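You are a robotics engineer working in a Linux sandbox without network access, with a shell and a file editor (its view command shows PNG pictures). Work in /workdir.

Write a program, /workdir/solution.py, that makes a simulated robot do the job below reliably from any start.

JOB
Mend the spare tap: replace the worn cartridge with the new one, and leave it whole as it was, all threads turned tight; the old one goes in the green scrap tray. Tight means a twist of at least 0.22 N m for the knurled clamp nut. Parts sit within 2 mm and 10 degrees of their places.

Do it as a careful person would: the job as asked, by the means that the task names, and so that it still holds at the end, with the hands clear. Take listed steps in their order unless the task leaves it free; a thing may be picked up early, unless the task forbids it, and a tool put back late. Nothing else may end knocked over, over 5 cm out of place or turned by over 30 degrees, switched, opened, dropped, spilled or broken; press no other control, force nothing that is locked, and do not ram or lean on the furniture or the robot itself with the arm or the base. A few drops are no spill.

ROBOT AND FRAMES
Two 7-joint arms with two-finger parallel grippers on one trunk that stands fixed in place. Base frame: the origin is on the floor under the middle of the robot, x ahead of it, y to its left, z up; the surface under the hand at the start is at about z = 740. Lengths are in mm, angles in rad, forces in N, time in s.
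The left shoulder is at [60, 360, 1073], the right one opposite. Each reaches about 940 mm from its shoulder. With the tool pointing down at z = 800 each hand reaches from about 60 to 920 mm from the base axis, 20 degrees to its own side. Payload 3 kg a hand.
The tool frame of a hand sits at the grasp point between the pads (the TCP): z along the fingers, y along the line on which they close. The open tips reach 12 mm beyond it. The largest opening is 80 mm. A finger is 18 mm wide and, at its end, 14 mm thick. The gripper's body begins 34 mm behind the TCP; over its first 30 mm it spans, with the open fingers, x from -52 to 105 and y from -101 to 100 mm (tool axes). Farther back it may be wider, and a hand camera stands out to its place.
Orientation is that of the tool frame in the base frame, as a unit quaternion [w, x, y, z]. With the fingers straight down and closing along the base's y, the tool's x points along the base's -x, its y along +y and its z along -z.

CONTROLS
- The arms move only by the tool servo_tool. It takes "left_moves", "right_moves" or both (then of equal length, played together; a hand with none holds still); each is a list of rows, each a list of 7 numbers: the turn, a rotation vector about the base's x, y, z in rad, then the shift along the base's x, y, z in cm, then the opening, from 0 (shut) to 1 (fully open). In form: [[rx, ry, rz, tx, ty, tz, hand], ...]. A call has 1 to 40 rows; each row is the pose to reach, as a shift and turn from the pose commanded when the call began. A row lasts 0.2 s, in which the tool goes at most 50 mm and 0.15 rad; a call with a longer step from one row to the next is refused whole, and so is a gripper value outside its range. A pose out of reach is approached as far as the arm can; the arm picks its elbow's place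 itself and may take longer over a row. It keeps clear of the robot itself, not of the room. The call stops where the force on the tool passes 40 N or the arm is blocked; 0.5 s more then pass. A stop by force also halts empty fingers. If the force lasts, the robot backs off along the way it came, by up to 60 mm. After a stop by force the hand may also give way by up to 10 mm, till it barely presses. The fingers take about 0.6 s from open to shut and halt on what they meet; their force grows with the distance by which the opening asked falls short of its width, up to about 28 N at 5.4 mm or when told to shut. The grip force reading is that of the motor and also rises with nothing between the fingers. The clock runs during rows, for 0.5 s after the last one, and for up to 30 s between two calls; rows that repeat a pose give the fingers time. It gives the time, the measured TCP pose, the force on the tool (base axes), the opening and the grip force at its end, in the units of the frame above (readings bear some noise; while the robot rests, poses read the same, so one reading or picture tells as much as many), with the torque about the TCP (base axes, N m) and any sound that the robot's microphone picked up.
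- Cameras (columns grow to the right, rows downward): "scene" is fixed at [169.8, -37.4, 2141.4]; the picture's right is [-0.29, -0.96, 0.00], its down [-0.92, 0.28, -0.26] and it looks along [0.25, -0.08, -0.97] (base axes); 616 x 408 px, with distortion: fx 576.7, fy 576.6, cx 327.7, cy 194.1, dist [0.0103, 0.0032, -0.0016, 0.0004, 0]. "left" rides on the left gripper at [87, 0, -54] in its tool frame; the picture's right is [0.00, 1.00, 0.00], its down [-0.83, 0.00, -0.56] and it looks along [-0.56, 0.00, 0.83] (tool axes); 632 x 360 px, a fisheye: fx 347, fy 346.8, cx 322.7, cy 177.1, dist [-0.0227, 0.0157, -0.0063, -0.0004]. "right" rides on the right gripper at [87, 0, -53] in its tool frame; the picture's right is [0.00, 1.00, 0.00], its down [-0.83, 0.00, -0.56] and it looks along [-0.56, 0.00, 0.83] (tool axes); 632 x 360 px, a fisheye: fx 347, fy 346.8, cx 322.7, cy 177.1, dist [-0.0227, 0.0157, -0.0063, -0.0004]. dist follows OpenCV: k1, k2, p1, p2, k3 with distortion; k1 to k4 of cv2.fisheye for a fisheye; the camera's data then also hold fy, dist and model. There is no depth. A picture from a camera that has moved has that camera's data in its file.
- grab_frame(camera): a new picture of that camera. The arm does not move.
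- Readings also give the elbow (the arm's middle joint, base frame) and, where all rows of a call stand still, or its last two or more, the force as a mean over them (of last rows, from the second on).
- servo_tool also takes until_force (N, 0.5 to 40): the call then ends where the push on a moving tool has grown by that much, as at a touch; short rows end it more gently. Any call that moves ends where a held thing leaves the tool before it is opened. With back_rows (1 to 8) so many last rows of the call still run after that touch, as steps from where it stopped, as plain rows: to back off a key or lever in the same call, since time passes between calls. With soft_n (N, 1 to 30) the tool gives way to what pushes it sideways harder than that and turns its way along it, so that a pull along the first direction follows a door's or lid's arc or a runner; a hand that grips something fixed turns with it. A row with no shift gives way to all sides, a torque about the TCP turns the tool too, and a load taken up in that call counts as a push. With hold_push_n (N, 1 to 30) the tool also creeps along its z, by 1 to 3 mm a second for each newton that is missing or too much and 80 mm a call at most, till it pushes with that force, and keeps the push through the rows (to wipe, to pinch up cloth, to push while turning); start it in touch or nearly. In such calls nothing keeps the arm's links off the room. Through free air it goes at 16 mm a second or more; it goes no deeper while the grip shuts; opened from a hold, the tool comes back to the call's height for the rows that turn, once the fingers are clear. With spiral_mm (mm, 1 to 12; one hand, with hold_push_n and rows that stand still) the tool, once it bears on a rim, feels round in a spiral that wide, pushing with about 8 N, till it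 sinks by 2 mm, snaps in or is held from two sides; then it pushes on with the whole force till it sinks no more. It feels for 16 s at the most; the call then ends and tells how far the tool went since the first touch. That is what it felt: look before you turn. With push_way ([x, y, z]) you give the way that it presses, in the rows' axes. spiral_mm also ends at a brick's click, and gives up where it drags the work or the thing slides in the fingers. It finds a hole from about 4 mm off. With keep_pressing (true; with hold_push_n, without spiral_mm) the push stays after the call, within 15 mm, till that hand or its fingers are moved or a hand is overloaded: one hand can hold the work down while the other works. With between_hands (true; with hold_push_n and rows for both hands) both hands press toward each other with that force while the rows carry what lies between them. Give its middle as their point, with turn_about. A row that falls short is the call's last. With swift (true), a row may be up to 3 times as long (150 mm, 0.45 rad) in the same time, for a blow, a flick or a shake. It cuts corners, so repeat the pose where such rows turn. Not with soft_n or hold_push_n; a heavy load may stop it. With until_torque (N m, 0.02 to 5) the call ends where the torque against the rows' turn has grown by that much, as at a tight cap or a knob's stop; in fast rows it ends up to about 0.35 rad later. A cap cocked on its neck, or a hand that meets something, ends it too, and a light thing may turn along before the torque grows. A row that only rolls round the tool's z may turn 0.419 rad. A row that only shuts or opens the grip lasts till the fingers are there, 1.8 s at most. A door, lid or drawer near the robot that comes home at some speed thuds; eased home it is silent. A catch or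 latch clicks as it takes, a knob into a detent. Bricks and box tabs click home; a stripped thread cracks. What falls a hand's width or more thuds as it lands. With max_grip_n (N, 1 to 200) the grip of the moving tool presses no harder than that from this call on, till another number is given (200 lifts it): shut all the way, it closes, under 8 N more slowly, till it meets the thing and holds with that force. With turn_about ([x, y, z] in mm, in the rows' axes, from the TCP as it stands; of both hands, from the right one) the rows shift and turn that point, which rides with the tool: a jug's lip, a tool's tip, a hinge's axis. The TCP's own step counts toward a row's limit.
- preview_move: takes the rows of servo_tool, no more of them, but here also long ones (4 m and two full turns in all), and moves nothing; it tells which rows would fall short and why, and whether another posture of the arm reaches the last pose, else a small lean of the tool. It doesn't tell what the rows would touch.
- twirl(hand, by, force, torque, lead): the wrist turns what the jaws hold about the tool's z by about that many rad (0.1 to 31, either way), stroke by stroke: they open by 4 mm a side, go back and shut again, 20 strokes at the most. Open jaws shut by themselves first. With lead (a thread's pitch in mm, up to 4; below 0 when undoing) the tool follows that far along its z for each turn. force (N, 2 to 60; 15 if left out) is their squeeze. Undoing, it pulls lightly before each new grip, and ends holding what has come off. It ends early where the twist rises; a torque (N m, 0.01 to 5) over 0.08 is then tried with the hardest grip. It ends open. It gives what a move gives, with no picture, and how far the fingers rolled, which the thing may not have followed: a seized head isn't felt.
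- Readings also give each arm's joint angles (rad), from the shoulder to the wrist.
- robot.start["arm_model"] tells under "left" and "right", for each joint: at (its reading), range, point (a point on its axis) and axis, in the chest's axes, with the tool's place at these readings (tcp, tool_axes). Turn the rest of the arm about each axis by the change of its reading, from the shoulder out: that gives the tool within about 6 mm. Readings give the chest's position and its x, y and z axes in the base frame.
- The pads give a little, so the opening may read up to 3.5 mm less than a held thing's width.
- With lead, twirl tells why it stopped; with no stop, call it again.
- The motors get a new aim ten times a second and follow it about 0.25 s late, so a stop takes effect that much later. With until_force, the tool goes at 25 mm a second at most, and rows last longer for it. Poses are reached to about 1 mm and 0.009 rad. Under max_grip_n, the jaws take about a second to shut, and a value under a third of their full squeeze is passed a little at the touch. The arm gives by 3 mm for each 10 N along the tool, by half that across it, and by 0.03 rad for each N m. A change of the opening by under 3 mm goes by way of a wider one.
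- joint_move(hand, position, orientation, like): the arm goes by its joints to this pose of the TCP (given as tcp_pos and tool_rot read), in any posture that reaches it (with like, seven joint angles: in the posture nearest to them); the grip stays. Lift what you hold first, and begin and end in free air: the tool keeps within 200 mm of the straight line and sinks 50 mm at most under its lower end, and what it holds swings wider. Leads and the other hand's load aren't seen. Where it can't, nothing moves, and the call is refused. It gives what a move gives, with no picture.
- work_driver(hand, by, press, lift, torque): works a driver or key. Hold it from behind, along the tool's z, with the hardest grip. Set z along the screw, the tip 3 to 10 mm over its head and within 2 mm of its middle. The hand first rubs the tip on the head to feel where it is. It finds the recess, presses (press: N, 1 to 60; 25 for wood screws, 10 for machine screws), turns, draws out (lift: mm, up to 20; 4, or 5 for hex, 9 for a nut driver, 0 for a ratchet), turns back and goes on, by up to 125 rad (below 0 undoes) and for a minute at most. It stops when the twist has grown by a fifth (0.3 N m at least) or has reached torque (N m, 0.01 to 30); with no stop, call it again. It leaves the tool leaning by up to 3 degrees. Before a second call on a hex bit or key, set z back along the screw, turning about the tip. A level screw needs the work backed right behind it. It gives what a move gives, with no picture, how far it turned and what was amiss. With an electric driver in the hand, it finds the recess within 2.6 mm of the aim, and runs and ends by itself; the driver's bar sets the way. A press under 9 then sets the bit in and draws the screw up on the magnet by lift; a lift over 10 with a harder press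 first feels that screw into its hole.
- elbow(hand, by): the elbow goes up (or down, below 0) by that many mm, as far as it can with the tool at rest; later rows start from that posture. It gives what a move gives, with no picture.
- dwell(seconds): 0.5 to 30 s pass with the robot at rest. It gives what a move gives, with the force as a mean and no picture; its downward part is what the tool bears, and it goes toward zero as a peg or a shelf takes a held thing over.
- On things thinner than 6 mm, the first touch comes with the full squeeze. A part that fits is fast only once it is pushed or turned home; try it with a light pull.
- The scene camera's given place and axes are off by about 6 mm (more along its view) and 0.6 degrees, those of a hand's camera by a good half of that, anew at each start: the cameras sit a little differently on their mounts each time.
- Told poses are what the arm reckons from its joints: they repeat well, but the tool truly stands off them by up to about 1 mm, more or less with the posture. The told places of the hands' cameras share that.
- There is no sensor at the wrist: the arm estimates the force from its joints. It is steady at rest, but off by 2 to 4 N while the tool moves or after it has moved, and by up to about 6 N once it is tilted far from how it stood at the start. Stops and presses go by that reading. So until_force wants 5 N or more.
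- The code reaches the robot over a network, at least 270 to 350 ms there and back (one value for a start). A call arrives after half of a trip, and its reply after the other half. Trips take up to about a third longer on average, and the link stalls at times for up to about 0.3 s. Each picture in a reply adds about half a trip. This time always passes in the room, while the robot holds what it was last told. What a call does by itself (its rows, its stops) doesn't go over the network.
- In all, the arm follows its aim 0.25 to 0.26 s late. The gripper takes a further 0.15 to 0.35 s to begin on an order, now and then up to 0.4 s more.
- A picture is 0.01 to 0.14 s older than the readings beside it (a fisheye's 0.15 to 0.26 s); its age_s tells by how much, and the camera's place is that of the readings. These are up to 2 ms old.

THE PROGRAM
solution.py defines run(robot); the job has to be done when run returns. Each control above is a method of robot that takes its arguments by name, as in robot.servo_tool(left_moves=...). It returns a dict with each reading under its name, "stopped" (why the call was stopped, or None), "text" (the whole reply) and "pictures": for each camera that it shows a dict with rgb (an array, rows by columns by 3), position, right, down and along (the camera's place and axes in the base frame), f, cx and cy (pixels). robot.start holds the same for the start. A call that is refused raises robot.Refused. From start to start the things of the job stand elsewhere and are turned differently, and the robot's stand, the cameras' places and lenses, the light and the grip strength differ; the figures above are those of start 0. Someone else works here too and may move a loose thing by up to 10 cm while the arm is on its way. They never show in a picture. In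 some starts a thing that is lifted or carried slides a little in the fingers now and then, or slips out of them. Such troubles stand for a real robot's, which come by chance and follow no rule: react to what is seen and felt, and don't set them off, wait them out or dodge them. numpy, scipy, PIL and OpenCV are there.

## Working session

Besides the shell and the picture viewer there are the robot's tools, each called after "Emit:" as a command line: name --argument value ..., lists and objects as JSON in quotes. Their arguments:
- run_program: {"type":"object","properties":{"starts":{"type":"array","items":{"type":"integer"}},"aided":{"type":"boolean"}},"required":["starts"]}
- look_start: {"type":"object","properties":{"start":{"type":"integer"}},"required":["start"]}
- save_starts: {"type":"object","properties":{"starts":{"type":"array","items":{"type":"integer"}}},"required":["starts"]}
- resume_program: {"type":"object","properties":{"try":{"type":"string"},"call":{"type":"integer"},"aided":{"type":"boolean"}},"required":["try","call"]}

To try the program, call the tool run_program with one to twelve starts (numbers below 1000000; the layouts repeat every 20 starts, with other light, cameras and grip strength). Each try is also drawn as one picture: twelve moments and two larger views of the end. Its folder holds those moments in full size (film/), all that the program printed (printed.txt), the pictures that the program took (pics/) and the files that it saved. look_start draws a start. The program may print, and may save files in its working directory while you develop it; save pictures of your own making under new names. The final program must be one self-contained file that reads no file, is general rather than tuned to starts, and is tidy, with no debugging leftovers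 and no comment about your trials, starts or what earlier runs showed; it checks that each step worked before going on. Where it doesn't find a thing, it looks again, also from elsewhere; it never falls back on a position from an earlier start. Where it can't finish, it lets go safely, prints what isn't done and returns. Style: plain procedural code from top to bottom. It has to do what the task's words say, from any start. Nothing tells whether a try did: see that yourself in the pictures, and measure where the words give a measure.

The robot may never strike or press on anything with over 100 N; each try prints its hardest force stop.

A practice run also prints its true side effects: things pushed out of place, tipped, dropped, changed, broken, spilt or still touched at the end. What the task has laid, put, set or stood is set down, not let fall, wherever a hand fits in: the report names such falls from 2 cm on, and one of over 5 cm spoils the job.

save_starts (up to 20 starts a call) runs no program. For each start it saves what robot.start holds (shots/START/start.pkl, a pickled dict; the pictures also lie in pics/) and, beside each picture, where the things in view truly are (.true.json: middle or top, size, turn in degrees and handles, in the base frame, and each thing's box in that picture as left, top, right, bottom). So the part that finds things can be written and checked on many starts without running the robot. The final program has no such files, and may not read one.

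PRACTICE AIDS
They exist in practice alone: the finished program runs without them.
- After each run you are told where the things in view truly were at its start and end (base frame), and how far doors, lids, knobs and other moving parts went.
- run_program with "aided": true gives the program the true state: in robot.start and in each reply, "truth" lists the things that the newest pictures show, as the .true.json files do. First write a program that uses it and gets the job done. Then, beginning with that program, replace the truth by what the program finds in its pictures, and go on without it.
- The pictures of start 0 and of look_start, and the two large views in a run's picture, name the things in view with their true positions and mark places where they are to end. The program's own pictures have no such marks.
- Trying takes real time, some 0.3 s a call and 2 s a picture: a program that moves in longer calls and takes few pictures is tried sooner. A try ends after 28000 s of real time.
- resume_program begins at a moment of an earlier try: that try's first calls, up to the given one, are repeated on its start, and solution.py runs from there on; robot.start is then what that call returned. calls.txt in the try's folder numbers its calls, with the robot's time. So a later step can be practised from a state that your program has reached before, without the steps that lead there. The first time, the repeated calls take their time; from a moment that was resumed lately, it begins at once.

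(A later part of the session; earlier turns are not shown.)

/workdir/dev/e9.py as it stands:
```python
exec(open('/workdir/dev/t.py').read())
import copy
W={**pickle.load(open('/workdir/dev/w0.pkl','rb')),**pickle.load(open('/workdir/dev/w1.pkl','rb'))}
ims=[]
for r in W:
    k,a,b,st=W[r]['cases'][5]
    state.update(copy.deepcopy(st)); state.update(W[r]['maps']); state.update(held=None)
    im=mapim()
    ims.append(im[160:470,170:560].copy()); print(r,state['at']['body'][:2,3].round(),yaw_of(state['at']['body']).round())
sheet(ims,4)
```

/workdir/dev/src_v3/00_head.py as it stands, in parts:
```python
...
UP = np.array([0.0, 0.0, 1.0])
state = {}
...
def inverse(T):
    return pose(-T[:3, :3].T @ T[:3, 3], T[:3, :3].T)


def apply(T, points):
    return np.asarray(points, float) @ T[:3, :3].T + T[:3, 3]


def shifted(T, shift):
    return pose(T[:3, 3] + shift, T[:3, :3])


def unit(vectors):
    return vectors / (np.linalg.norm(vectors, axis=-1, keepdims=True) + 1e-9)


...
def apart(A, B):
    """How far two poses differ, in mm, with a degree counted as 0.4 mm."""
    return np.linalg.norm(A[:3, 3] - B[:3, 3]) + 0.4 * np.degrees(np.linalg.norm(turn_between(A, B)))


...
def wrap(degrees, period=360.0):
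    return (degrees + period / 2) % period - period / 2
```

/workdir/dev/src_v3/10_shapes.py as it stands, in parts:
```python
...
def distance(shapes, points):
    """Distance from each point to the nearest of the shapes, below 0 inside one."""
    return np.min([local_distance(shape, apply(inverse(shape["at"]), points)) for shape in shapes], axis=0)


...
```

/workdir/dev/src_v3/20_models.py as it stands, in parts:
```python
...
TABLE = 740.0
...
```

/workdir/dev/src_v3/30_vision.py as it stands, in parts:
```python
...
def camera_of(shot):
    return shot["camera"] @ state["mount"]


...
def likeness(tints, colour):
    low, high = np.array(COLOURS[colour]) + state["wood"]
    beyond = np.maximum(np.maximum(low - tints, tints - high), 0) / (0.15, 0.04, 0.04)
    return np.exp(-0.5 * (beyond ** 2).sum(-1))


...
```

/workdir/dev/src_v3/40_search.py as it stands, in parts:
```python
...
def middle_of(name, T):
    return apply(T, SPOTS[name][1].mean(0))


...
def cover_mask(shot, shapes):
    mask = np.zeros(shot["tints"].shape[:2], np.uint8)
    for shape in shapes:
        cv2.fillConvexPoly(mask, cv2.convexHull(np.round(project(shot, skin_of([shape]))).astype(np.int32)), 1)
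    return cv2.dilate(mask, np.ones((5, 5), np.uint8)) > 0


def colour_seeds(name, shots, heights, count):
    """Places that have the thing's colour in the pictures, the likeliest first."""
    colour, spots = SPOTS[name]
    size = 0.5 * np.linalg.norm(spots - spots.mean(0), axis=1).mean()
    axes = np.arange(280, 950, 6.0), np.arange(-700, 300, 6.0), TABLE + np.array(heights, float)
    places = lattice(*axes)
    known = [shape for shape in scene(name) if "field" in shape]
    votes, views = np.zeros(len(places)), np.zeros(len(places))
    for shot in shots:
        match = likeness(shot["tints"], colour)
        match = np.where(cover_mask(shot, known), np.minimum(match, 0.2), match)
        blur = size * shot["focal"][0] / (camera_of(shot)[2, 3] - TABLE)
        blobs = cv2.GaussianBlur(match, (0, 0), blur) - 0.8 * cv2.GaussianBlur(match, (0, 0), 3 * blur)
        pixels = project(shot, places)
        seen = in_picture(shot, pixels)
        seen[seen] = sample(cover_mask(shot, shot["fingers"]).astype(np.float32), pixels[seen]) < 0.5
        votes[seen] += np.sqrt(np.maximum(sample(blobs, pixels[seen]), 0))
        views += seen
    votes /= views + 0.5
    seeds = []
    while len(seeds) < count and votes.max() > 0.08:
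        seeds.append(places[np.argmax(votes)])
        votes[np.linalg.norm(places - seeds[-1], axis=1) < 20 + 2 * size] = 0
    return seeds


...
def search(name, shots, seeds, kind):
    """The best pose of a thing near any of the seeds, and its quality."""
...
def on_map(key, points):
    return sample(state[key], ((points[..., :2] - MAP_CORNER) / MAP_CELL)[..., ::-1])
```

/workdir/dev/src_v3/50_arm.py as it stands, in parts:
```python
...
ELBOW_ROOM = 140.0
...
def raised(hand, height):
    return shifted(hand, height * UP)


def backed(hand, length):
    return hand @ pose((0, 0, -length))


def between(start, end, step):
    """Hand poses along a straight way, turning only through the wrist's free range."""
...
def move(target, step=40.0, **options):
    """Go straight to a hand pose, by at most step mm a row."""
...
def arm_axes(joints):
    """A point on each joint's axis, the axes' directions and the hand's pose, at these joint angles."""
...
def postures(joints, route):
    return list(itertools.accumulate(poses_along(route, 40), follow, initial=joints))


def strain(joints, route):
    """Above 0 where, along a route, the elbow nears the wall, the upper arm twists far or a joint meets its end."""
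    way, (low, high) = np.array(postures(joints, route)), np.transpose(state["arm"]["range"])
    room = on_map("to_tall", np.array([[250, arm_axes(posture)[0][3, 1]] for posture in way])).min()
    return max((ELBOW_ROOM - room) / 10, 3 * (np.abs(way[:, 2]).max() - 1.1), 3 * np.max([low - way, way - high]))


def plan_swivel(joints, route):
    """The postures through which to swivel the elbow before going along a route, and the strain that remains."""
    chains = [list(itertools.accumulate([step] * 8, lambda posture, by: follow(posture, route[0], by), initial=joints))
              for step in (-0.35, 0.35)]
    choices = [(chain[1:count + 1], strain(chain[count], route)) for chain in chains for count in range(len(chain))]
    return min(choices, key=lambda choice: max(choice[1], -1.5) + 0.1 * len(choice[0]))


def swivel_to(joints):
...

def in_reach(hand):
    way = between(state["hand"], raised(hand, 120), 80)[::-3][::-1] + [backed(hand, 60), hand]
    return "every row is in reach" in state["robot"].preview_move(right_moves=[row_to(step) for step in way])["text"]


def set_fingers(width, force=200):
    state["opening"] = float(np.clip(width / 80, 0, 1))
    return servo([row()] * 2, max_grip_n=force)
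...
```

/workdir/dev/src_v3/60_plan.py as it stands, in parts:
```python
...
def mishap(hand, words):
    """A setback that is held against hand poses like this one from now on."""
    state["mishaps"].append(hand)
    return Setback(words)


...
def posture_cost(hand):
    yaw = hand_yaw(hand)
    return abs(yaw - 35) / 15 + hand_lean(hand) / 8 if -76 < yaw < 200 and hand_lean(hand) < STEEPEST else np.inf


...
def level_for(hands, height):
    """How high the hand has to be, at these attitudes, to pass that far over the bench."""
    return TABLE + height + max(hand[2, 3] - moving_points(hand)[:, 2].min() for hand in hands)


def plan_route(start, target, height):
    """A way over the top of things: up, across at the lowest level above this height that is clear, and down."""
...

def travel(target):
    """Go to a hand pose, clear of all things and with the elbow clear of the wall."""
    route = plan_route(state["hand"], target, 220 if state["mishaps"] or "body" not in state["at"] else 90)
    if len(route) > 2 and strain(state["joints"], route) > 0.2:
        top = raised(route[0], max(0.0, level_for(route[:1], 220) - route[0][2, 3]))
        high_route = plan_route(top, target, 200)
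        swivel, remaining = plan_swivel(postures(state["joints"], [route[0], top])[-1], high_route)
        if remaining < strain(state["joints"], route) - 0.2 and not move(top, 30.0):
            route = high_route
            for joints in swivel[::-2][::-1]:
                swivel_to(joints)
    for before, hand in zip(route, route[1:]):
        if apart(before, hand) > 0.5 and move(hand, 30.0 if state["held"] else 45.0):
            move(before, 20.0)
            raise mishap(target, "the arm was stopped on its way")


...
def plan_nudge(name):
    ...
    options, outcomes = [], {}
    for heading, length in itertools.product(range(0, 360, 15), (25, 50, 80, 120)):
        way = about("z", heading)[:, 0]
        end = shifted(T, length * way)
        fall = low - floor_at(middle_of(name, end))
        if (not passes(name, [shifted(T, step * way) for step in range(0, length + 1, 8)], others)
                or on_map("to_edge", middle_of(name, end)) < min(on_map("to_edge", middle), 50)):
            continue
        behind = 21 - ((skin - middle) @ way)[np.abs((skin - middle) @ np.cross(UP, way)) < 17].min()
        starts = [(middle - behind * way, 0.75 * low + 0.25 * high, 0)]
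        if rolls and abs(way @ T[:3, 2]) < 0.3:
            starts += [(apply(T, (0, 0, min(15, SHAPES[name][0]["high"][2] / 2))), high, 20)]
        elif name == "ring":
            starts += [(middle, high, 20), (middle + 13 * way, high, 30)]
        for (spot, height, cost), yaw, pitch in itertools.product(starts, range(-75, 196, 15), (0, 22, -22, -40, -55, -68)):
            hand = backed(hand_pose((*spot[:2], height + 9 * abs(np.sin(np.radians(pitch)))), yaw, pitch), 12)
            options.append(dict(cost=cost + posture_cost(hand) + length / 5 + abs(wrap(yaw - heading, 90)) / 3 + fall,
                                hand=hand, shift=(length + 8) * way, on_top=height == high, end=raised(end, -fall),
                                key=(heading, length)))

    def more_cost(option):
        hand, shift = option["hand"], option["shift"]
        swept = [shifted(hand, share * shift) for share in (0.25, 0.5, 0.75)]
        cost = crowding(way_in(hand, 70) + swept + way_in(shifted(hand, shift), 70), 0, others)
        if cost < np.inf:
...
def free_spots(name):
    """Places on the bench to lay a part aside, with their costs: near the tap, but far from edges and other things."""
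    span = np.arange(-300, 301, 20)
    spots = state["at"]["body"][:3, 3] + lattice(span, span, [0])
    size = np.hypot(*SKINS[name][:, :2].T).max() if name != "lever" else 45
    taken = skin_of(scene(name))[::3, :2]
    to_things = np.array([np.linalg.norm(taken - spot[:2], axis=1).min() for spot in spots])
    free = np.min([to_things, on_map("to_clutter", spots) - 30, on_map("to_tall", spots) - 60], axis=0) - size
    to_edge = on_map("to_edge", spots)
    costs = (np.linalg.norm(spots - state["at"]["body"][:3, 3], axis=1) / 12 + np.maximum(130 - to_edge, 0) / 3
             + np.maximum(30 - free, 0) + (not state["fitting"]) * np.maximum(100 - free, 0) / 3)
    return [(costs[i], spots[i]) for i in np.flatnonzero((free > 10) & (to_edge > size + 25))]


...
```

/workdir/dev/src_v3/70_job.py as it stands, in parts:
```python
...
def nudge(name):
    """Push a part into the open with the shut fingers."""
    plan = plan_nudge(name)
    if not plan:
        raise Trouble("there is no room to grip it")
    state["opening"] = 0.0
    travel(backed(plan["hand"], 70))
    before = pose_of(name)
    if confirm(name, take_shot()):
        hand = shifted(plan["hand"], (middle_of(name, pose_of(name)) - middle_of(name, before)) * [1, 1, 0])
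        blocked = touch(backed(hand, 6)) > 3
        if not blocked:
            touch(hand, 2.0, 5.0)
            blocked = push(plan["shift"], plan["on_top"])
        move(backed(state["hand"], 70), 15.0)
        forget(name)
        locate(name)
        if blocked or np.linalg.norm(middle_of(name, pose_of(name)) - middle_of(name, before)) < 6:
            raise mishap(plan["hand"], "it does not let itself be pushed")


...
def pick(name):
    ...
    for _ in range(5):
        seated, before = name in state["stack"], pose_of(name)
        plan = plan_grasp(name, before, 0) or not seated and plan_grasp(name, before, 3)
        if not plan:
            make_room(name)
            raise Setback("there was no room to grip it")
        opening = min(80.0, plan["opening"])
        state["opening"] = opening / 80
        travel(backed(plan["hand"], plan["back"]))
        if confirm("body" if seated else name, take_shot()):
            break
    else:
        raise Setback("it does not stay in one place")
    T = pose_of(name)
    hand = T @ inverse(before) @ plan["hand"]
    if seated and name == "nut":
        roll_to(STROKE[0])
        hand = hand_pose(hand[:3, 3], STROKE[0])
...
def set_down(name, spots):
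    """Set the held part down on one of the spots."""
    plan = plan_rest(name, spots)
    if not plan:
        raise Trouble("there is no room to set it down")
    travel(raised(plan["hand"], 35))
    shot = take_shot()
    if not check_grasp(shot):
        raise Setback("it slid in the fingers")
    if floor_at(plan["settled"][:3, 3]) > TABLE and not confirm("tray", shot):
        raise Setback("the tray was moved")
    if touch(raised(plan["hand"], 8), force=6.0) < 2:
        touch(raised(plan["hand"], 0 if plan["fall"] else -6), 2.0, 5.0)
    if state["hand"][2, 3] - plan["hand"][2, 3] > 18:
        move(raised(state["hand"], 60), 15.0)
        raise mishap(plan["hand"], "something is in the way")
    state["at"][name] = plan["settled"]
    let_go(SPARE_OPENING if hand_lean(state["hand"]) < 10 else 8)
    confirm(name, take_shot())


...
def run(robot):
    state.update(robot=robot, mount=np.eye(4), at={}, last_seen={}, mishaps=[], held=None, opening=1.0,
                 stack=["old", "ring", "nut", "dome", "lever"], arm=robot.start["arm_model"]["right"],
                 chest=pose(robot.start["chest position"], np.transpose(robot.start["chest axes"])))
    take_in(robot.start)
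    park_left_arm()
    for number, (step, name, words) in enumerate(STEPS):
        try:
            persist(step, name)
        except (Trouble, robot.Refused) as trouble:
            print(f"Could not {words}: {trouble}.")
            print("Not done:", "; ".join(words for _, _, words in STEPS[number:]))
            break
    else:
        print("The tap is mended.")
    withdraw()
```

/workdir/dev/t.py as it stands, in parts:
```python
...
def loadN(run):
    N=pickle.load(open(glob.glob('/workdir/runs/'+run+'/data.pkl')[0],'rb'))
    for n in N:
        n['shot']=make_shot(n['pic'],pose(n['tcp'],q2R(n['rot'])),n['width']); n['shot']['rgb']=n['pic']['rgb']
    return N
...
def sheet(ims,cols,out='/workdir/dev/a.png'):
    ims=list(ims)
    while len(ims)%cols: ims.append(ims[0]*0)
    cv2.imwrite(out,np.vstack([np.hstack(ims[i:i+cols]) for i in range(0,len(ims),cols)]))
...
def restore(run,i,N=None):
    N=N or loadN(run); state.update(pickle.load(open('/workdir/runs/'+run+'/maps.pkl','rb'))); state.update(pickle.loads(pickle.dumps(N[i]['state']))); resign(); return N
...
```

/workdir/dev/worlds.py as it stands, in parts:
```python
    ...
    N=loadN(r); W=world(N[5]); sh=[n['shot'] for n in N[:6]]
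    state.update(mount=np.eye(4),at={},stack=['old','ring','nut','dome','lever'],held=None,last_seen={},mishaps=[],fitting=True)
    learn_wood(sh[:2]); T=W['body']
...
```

View /workdir/dev/a.png

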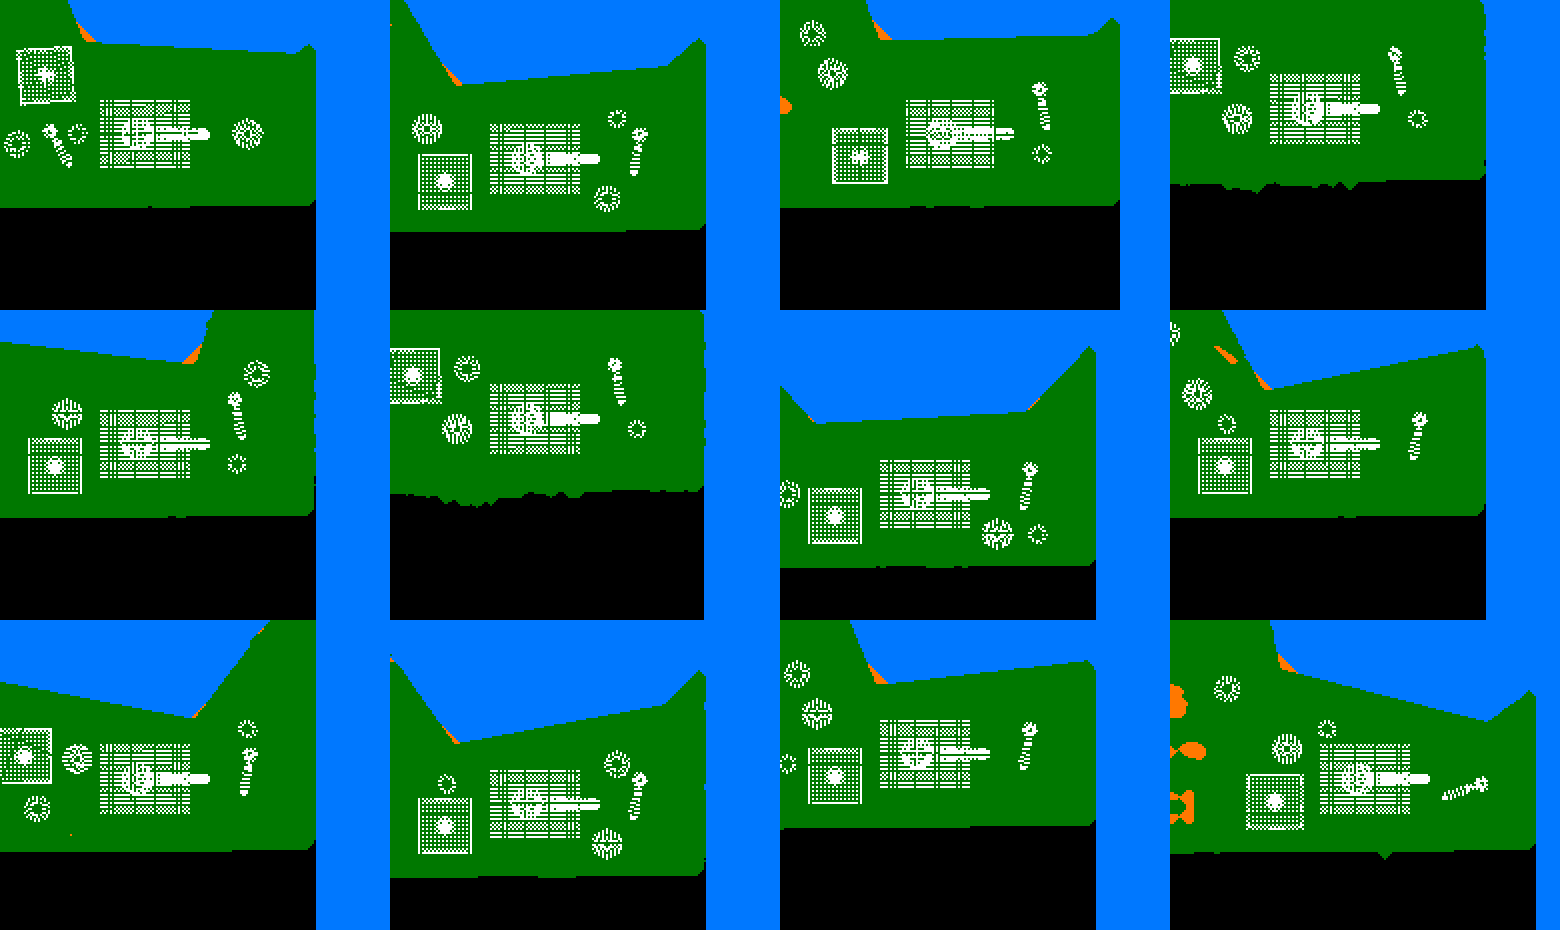

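```bash
cd /workdir && python3 - <<'E'
import re
def sub(f,a,b):
    s=open(f).read(); assert s.count(a)==1,(f,a,s.count(a)); open(f,'w').write(s.replace(a,b))
# strain: 1 is the limit
sub('src/50_arm.py','''    """Above 0 where, along a route, the elbow nears the wall, the upper arm twists far or a joint meets its end."""
    way, (low, high) = np.array(postures(joints, route)), np.transpose(state["arm"]["range"])
    room = on_map("to_tall", np.array([[250, arm_axes(posture)[0][3, 1]] for posture in way])).min()
    return max((ELBOW_ROOM - room) / 10, 3 * (np.abs(way[:, 2]).max() - 1.1), 3 * np.max([low - way, way - high]))
''','''    """Above 0 where, along a route, the elbow nears the wall, the upper arm twists far or a joint
    nears its end; above 1 where the arm would not get through."""
    way, (low, high) = np.array(postures(joints, route)), np.transpose(state["arm"]["range"])
    room = on_map("to_tall", np.array([[250, arm_axes(posture)[0][3, 1]] for posture in way])).min()
    return max((ELBOW_ROOM - room) / 20, np.abs(way[:, 2]).max() - 1.0, 1 + 10 * np.max([low - way, way - high]))
''')
sub('src/50_arm.py','''    return min(choices, key=lambda choice: max(choice[1], -1.5) + 0.1 * len(choice[0]))
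''','''    return min(choices, key=lambda choice: max(choice[1], -0.6) + 0.04 * len(choice[0]))
''')
sub('src/50_arm.py','''def in_reach(hand):
    way = between(state["hand"], raised(hand, 120), 80)[::-3][::-1] + [backed(hand, 60), hand]
    return "every row''','''def in_reach(hand):
    route = [raised(hand, 150), backed(hand, 60), hand]
    joints = postures(state["joints"], [state["hand"], route[0]])[-1]
    if strain(joints, route) > 1 and plan_swivel(joints, route)[1] > 1:
        return False
    way = between(state["hand"], route[0], 80)[::-3][::-1] + route[1:]
    return "every row''')
sub('src/60_plan.py','''def travel(target):
    """Go to a hand pose, clear of all things and with the elbow clear of the wall."""
    route = plan_route(state["hand"], target, 220 if state["mishaps"] or "body" not in state["at"] else 90)
    if len(route) > 2 and strain(state["joints"], route) > 0.2:
        top = raised(route[0], max(0.0, level_for(route[:1], 220) - route[0][2, 3]))
        high_route = plan_route(top, target, 200)
        swivel, remaining = plan_swivel(postures(state["joints"], [route[0], top])[-1], high_route)
        if remaining < strain(state["joints"], route) - 0.2 and not move(top, 30.0):
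            route = high_route
            for joints in swivel[::-2][::-1]:
                swivel_to(joints)
    for before, hand in zip(route, route[1:]):
        if apart(before, hand) > 0.5 and move(hand, 30.0 if state["held"] else 45.0):
            move(before, 20.0)
            raise mishap(target, "the arm was stopped on its way")
''','''def travel(target, *onward):
    """Go to a hand pose, clear of all things, in a posture that also serves for the poses onward from there."""
    route = plan_route(state["hand"], target, 220 if state["bumped"] or "body" not in state["at"] else 90)
    expected = strain(state["joints"], [*route, *onward])
    if len(route) > 2 and expected > 0.1:
        top = raised(route[0], max(0.0, level_for(route[:1], 220) - route[0][2, 3]))
        high_route = plan_route(top, target, 200)
        swivel, remaining = plan_swivel(postures(state["joints"], [route[0], top])[-1], [*high_route, *onward])
        if remaining < expected - 0.1 and not move(top, 30.0):
            route = high_route
            for joints in swivel[::-2][::-1]:
                swivel_to(joints)
    for before, hand in zip(route, route[1:]):
        if apart(before, hand) > 0.5:
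            state["bumped"] = bool(move(hand, 30.0 if state["held"] else 45.0))
            if state["bumped"] or apart(state["hand"], hand) > 12:
                move(before, 20.0)
                raise mishap(target, "the arm did not get through")
''')
sub('src/70_job.py','''    travel(backed(plan["hand"], 70))
''','''    travel(backed(plan["hand"], 70), plan["hand"], shifted(plan["hand"], plan["shift"]))
''')
sub('src/70_job.py','''        travel(backed(plan["hand"], plan["back"]))
''','''        travel(backed(plan["hand"], plan["back"]), plan["hand"])
''')
sub('src/70_job.py','''    travel(raised(plan["hand"], 35))
''','''    travel(raised(plan["hand"], 35), plan["hand"])
''')
sub('src/70_job.py','''mishaps=[], held=None, opening=1.0,
                 stack=["old", "ring", "nut", "dome", "lever"], arm''','''mishaps=[], bumped=False, held=None,
                 opening=1.0, stack=["old", "ring", "nut", "dome", "lever"], arm''')
# nudge: open ends
sub('src/60_plan.py','''        behind = 21 -''','''        room = min(distance(others, middle_of(name, end)[None] + 70 * UP)[0], on_map("to_tall", middle_of(name, end)) - 30)
        end_cost = length / 8 + fall + max(0.0, 90 - room)
        behind = 21 -''')
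sub('src/60_plan.py','''cost=cost + posture_cost(hand) + length / 5 + abs(wrap(yaw - heading, 90)) / 3 + fall,''','''cost=cost + end_cost + posture_cost(hand) + abs(wrap(yaw - heading, 90)) / 3,''')
sub('src/60_plan.py','''    to_edge = on_map("to_edge", spots)
    costs = (np.linalg.norm(spots - state["at"]["body"][:3, 3], axis=1) / 12 + np.maximum(130 - to_edge, 0) / 3
''','''    to_edge = on_map("to_edge", spots)
    from_tap = apply(inverse(state["at"]["body"]), spots)
    costs = (np.linalg.norm(from_tap, axis=1) / 12 + 10 * (from_tap[:, 1] < -60) + np.maximum(130 - to_edge, 0) / 3
''')
sub('src/60_plan.py','''near the tap, but far from edges and other things."""''','''near the tap, but
    not beyond its spout, and far from edges and other things."""''')
E
sed -i "s/mishaps=\[\],fitting=True/mishaps=[],bumped=False,fitting=True/" dev/worlds.py
cp dev/w0.pkl dev/w0_old.pkl; cp dev/w1.pkl dev/w1_old.pkl
(python3 dev/worlds.py dev/w0.pkl 012_start20 012_start21 012_start22 012_start23 012_start24 022_start3 > dev/o1.txt 2>&1 &
python3 dev/worlds.py dev/w1.pkl 012_start25 012_start26 012_start27 012_start28 012_start29 019_start16 > dev/o2.txt 2>&1; wait); cat dev/o1.txt dev/o2.txt; python3 dev/e9.py >/dev/null
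```

```text
start20 tap [ 560. -187.] l[  5 175] d[-20 240] n[220 260] r[  0 120] o[117 183] y36 y-50 y30 y55 y30 3s
start21 tap [ 510. -187.] l[  49 -225] d[ 60 200] n[120 260] r[-20 260] o[-45 165] y8 y-75 y10 y45 y-10 4s
start22 tap [ 560. -237.] l[  89 -195] d[120 220] n[200 260] r[-20 260] o[-45 165] y55 y115 y30 y40 y10 4s
start23 tap [ 611. -187.] l[-15 175] d[100 120] n[200 220] r[  0 120] o[ 86 229] y-22 y-50 y30 y60 y30 3s
start24 tap [ 560. -187.] l[  89 -195] d[ 60 140] n[ 140 -240] r[ -40 -200] o[-45 165] y-9 y30 y-70 y30 y10 5s
start3 tap [ 610. -187.] l[-15 175] d[100 120] n[-20 240] r[  0 120] o[ 87 229] y-22 y-50 y30 y60 y30 2s
start25 tap [ 460. -187.] l[  49 -225] d[ -80 -160] n[  0 260] r[ 60 240] o[-45 165] y-29 y-35 y35 y30 y-10 4s
start26 tap [ 560. -187.] l[  49 -225] d[100 220] n[220 280] r[ 40 160] o[-45 165] y-31 y175 y75 y35 y-10 2s
start27 tap [ 510. -187.] l[  49 -225] d[ 40 120] n[-60 200] r[ 100 -220] o[ 45 226] y1 y35 y30 y110 y-10 3s
start28 tap [ 460. -187.] l[  49 -225] d[ -80 -160] n[-20 260] r[ 40 160] o[-45 165] y-13 y190 y100 y30 y-10 3s
start29 tap [ 560. -187.] l[179 262] d[ 60 200] n[   0 -220] r[-20 260] o[-45 165] y-14 y-75 y50 y50 y50 2s
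start16 tap [ 510. -287.] l[ -10 -247] d[ 60 140] n[180 260] r[100  60] o[-45 165] y-13 y-10 y40 y30 y-70 3s
```

View /workdir/dev/a.png

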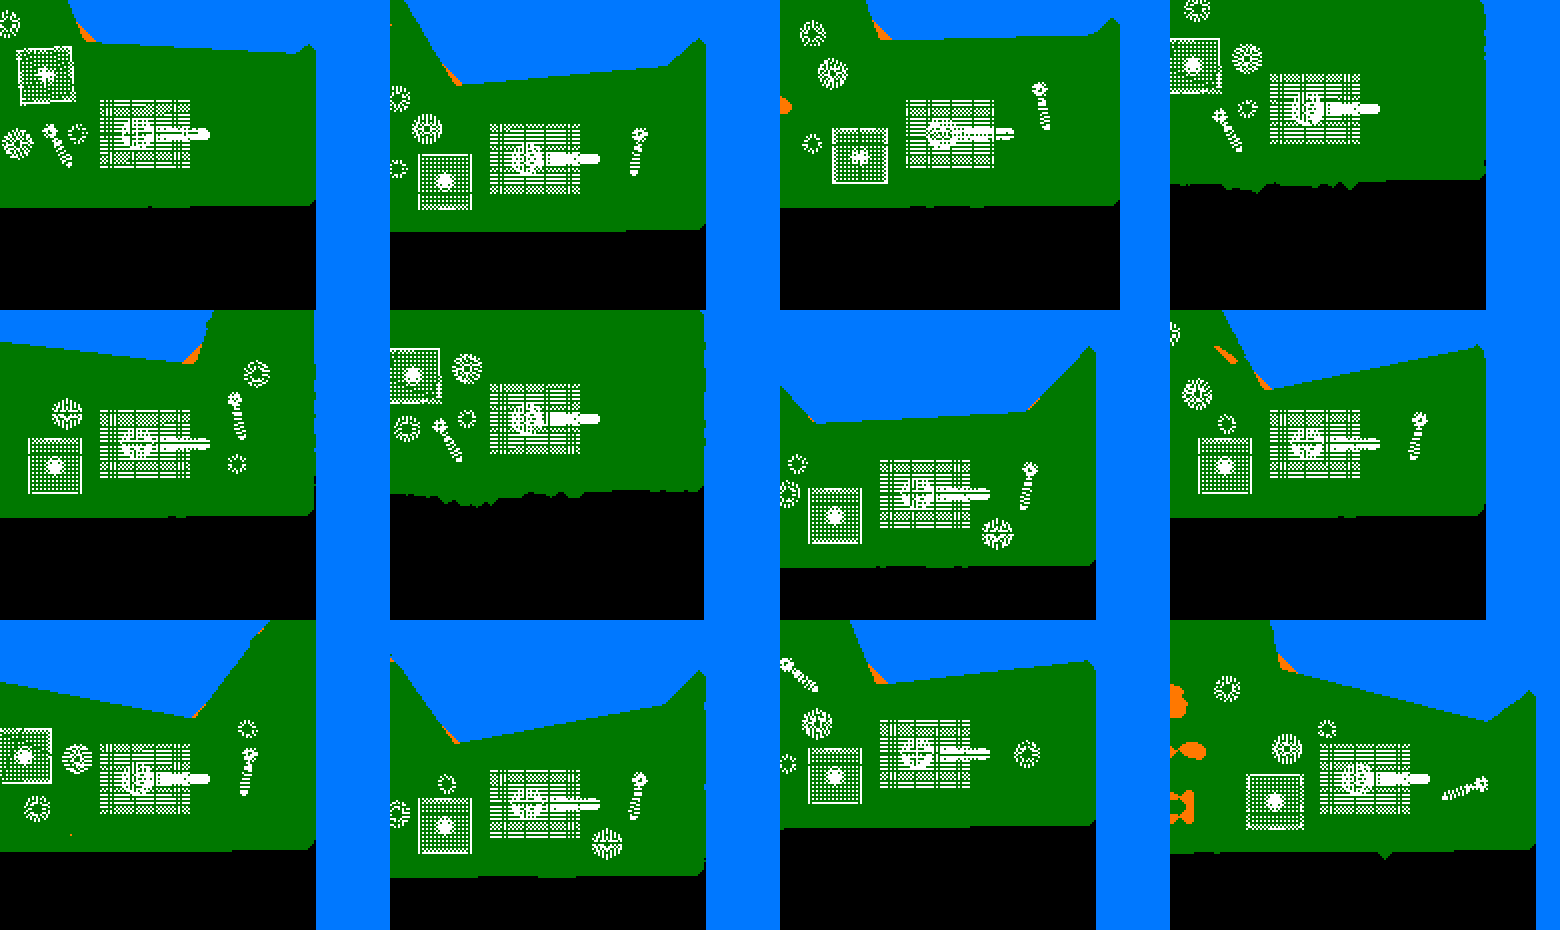

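```bash
cd /workdir && grep -n -A200 "DROP lever" runs/027_start10/log.txt | grep -v "^[0-9]*-     t=" | cut -c1-150 | grep -v "search" | head -50; cat > dev/e10.py <<'E'
exec(open('/workdir/dev/t.py').read())
N=loadN('027_start10')
idx=[i for i,n in enumerate(N) if abs(n['tcp'][2]-1100)<3]
print(idx)
sheet([N[i]['shot']['rgb'][::-1,::-1,::-1] for i in idx[-6:]],2)
E
python3 dev/e10.py
```

```text
105:  ** DROP lever at [ 465.6 -394.8  928.4]
106-  !! set_down lever injected drop
107-@ 143 take_off lever
111-     shot 16
117-     shot 17
120-   examine lever 0.09 q=0.09 c=[ 446.3 -385.7  758.7] yaw 89.6 tilt 118.9  TRUE lever(c=[381.0, -499.0, 752.0] yaw -65 tilt 0) 9.3s
123-     shot 18
125-     shot 19
128-   examine lever 0.12 q=0.12 c=[ 386.8 -205.9  777.6] yaw -91.1 tilt 84.8  TRUE lever(c=[381.0, -499.0, 752.0] yaw -65 tilt 0) 15.3s
130-# swivel_to 
134-     shot 20
141-# swivel_to 
145-     shot 21
148-   examine lever 0.28 q=0.28 c=[623.8 175.8 794. ] yaw -61.6 tilt 51.8  TRUE lever(c=[381.0, -499.0, 752.0] yaw -65 tilt 0) 7.6s
150-# swivel_to 
156-     shot 22
166-     shot 23
169-   examine lever 0.22 q=0.22 c=[628.6 156.8 776.6] yaw 125.0 tilt 127.8  TRUE lever(c=[381.0, -499.0, 752.0] yaw -65 tilt 0) 7.3s
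172-     shot 24
179-     shot 25
187-     shot 26
195-     shot 27
202-# swivel_to 
206-     shot 28
209-   examine lever 0.04 q=0.04 c=[ 666.3 -382.   791.7] yaw 3.9 tilt 127.7  TRUE lever(c=[381.0, -499.0, 752.0] yaw -65 tilt 0) 7.5s
210-  !! locate lever the lever was not found
[20, 22, 24, 25, 26, 27]
```

View /workdir/dev/a.png

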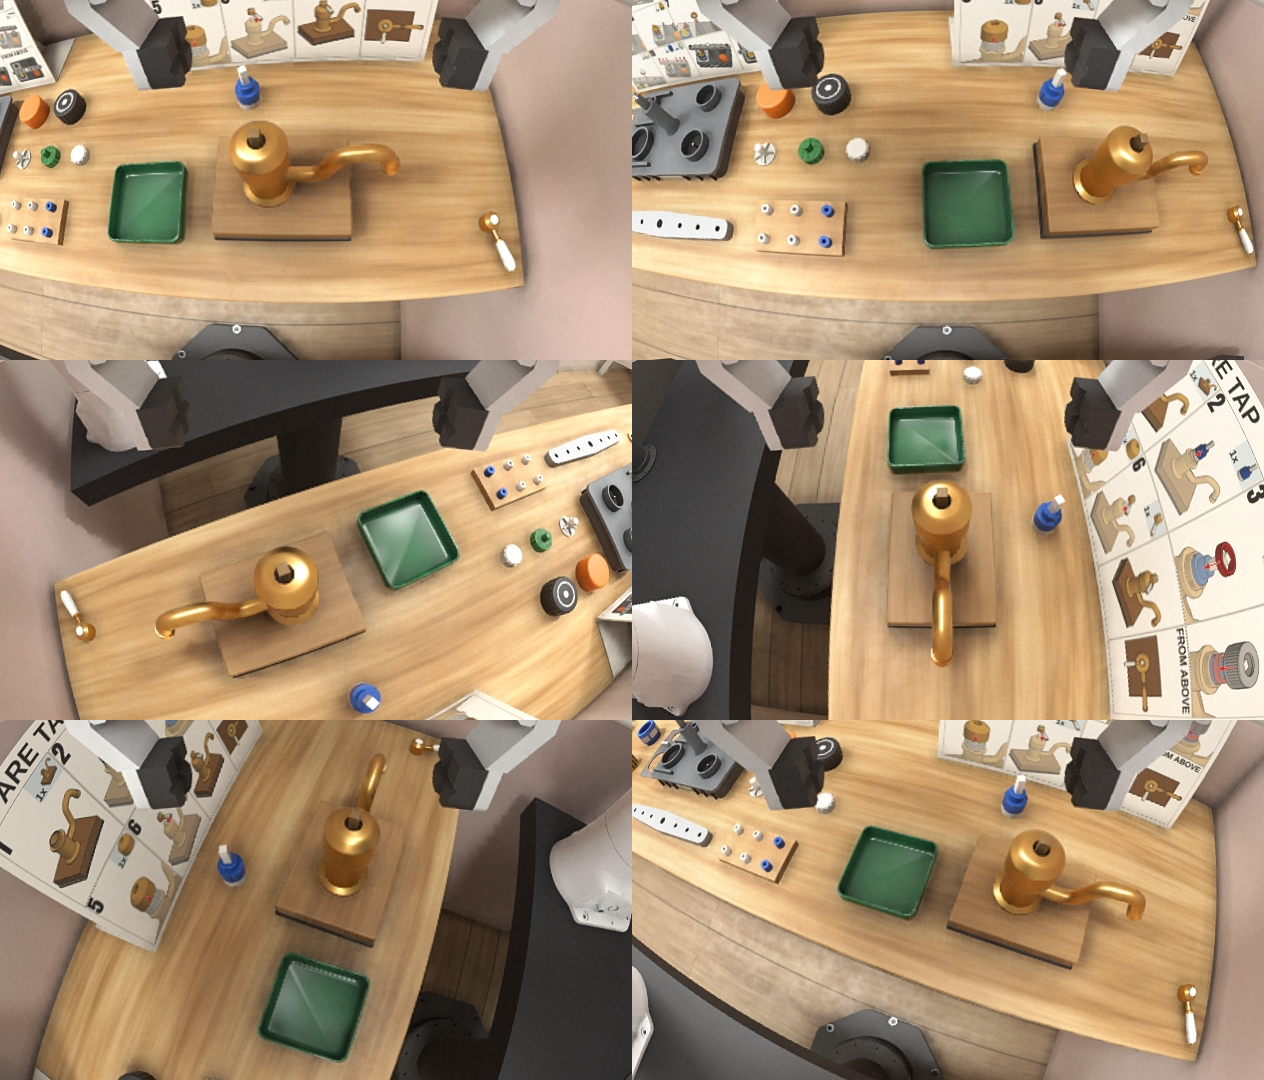

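```bash
cd /workdir && python3 - <<'E'
def sub(f,a,b):
    s=open(f).read(); assert s.count(a)==1,(f,a,s.count(a)); open(f,'w').write(s.replace(a,b))
sub('src/40_search.py','''def colour_seeds(''','''def bench_mask(shot):
    """The pixels that look at the bench where it was charted as bare."""
    flat = (np.indices(shot["tints"].shape[:2])[::-1].transpose(1, 2, 0) - shot["centre"]) / shot["focal"]
    angle, camera = np.linalg.norm(flat, axis=2, keepdims=True), camera_of(shot)
    rays = np.dstack([unit(flat) * np.sin(angle), np.cos(angle)]) @ camera[:3, :3].T
    points = camera[:3, 3] + rays * (TABLE - camera[2, 3]) / np.minimum(rays[..., 2:], -1e-3)
    return np.min([on_map(key, points) for key in ("to_clutter", "to_edge", "to_tall")], axis=0) > 4


def colour_seeds(''')
sub('src/40_search.py','''        match = np.where(cover_mask(shot, known), np.minimum(match, 0.2), match)
''','''        unlikely = cover_mask(shot, known) | (~bench_mask(shot) if "to_tall" in state else False)
        match = np.where(unlikely, np.minimum(match, 0.2), match)
''')
E
cat > dev/e10.py <<'E'
exec(open('/workdir/dev/t.py').read())
N=restore('027_start10',20)
idx=[20, 22, 24, 25, 26, 27]
ims=[]
for k,i in enumerate(idx):
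    shots=[N[j]['shot'] for j in idx[max(0,k-2):k+1]]
    seeds=colour_seeds('lever',shots,[12,45],5); print(np.array(seeds).round().tolist())
    print([ (round(s,2),middle_of('lever',T).round().tolist()) for s,T in [search('lever',shots,[x],'resting') for x in seeds] if T is not None])
    s=N[i]['shot']; m=likeness(s['tints'],'grey'); ims.append((np.dstack([m*255,bench_mask(s)*100,m*255])).astype(np.uint8)[::-1,::-1])
sheet(ims,2)
E
python3 dev/e10.py
```

```text
[[358.0, -484.0, 785.0], [358.0, -508.0, 752.0], [406.0, -472.0, 785.0], [622.0, -142.0, 785.0], [652.0, -136.0, 752.0]]
[(np.float64(0.54), [364.0, -507.0, 747.0]), (np.float64(0.55), [364.0, -508.0, 746.0]), (np.float64(0.23), [400.0, -489.0, 753.0]), (np.float64(0.02), [629.0, -144.0, 756.0]), (np.float64(0.32), [660.0, -152.0, 758.0])]
[[358.0, -508.0, 752.0], [352.0, -484.0, 785.0], [604.0, 158.0, 785.0], [634.0, 176.0, 752.0], [514.0, 128.0, 752.0]]
[(np.float64(0.56), [363.0, -507.0, 748.0]), (np.float64(0.47), [363.0, -506.0, 749.0]), (np.float64(0.29), [613.0, 172.0, 761.0]), (np.float64(0.3), [618.0, 193.0, 760.0]), (np.float64(0.23), [514.0, 140.0, 746.0])]
[[358.0, -508.0, 752.0], [364.0, -478.0, 785.0], [604.0, 158.0, 785.0], [412.0, -490.0, 752.0], [514.0, 128.0, 752.0]]
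[(np.float64(0.49), [364.0, -506.0, 748.0]), (np.float64(0.46), [366.0, -503.0, 752.0]), (np.float64(0.24), [611.0, 176.0, 760.0]), (np.float64(0.2), [400.0, -487.0, 756.0]), (np.float64(0.23), [513.0, 139.0, 749.0])]
[[358.0, -502.0, 752.0], [364.0, -478.0, 785.0], [610.0, 164.0, 785.0], [580.0, 176.0, 785.0], [514.0, 128.0, 752.0]]
[(np.float64(0.5), [365.0, -503.0, 750.0]), (np.float64(0.48), [365.0, -503.0, 750.0]), (np.float64(0.25), [623.0, 182.0, 757.0]), (np.float64(0.21), [602.0, 196.0, 749.0]), (np.float64(0.22), [524.0, 142.0, 749.0])]
[[376.0, -478.0, 785.0], [364.0, -502.0, 752.0], [586.0, 176.0, 785.0], [592.0, 206.0, 752.0], [514.0, 128.0, 752.0]]
[(np.float64(0.44), [366.0, -501.0, 752.0]), (np.float64(0.49), [365.0, -503.0, 750.0]), (np.float64(0.35), [600.0, 192.0, 756.0]), (np.float64(0.33), [600.0, 190.0, 758.0]), (np.float64(0.26), [524.0, 141.0, 752.0])]
[[352.0, -478.0, 785.0], [364.0, -502.0, 752.0], [514.0, 128.0, 752.0], [670.0, -352.0, 785.0], [694.0, -406.0, 752.0]]
[(np.float64(0.48), [363.0, -504.0, 752.0]), (np.float64(0.52), [364.0, -506.0, 750.0]), (np.float64(0.22), [511.0, 137.0, 750.0]), (np.float64(0.27), [692.0, -340.0, 759.0]), (np.float64(0.25), [693.0, -401.0, 755.0])]
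```

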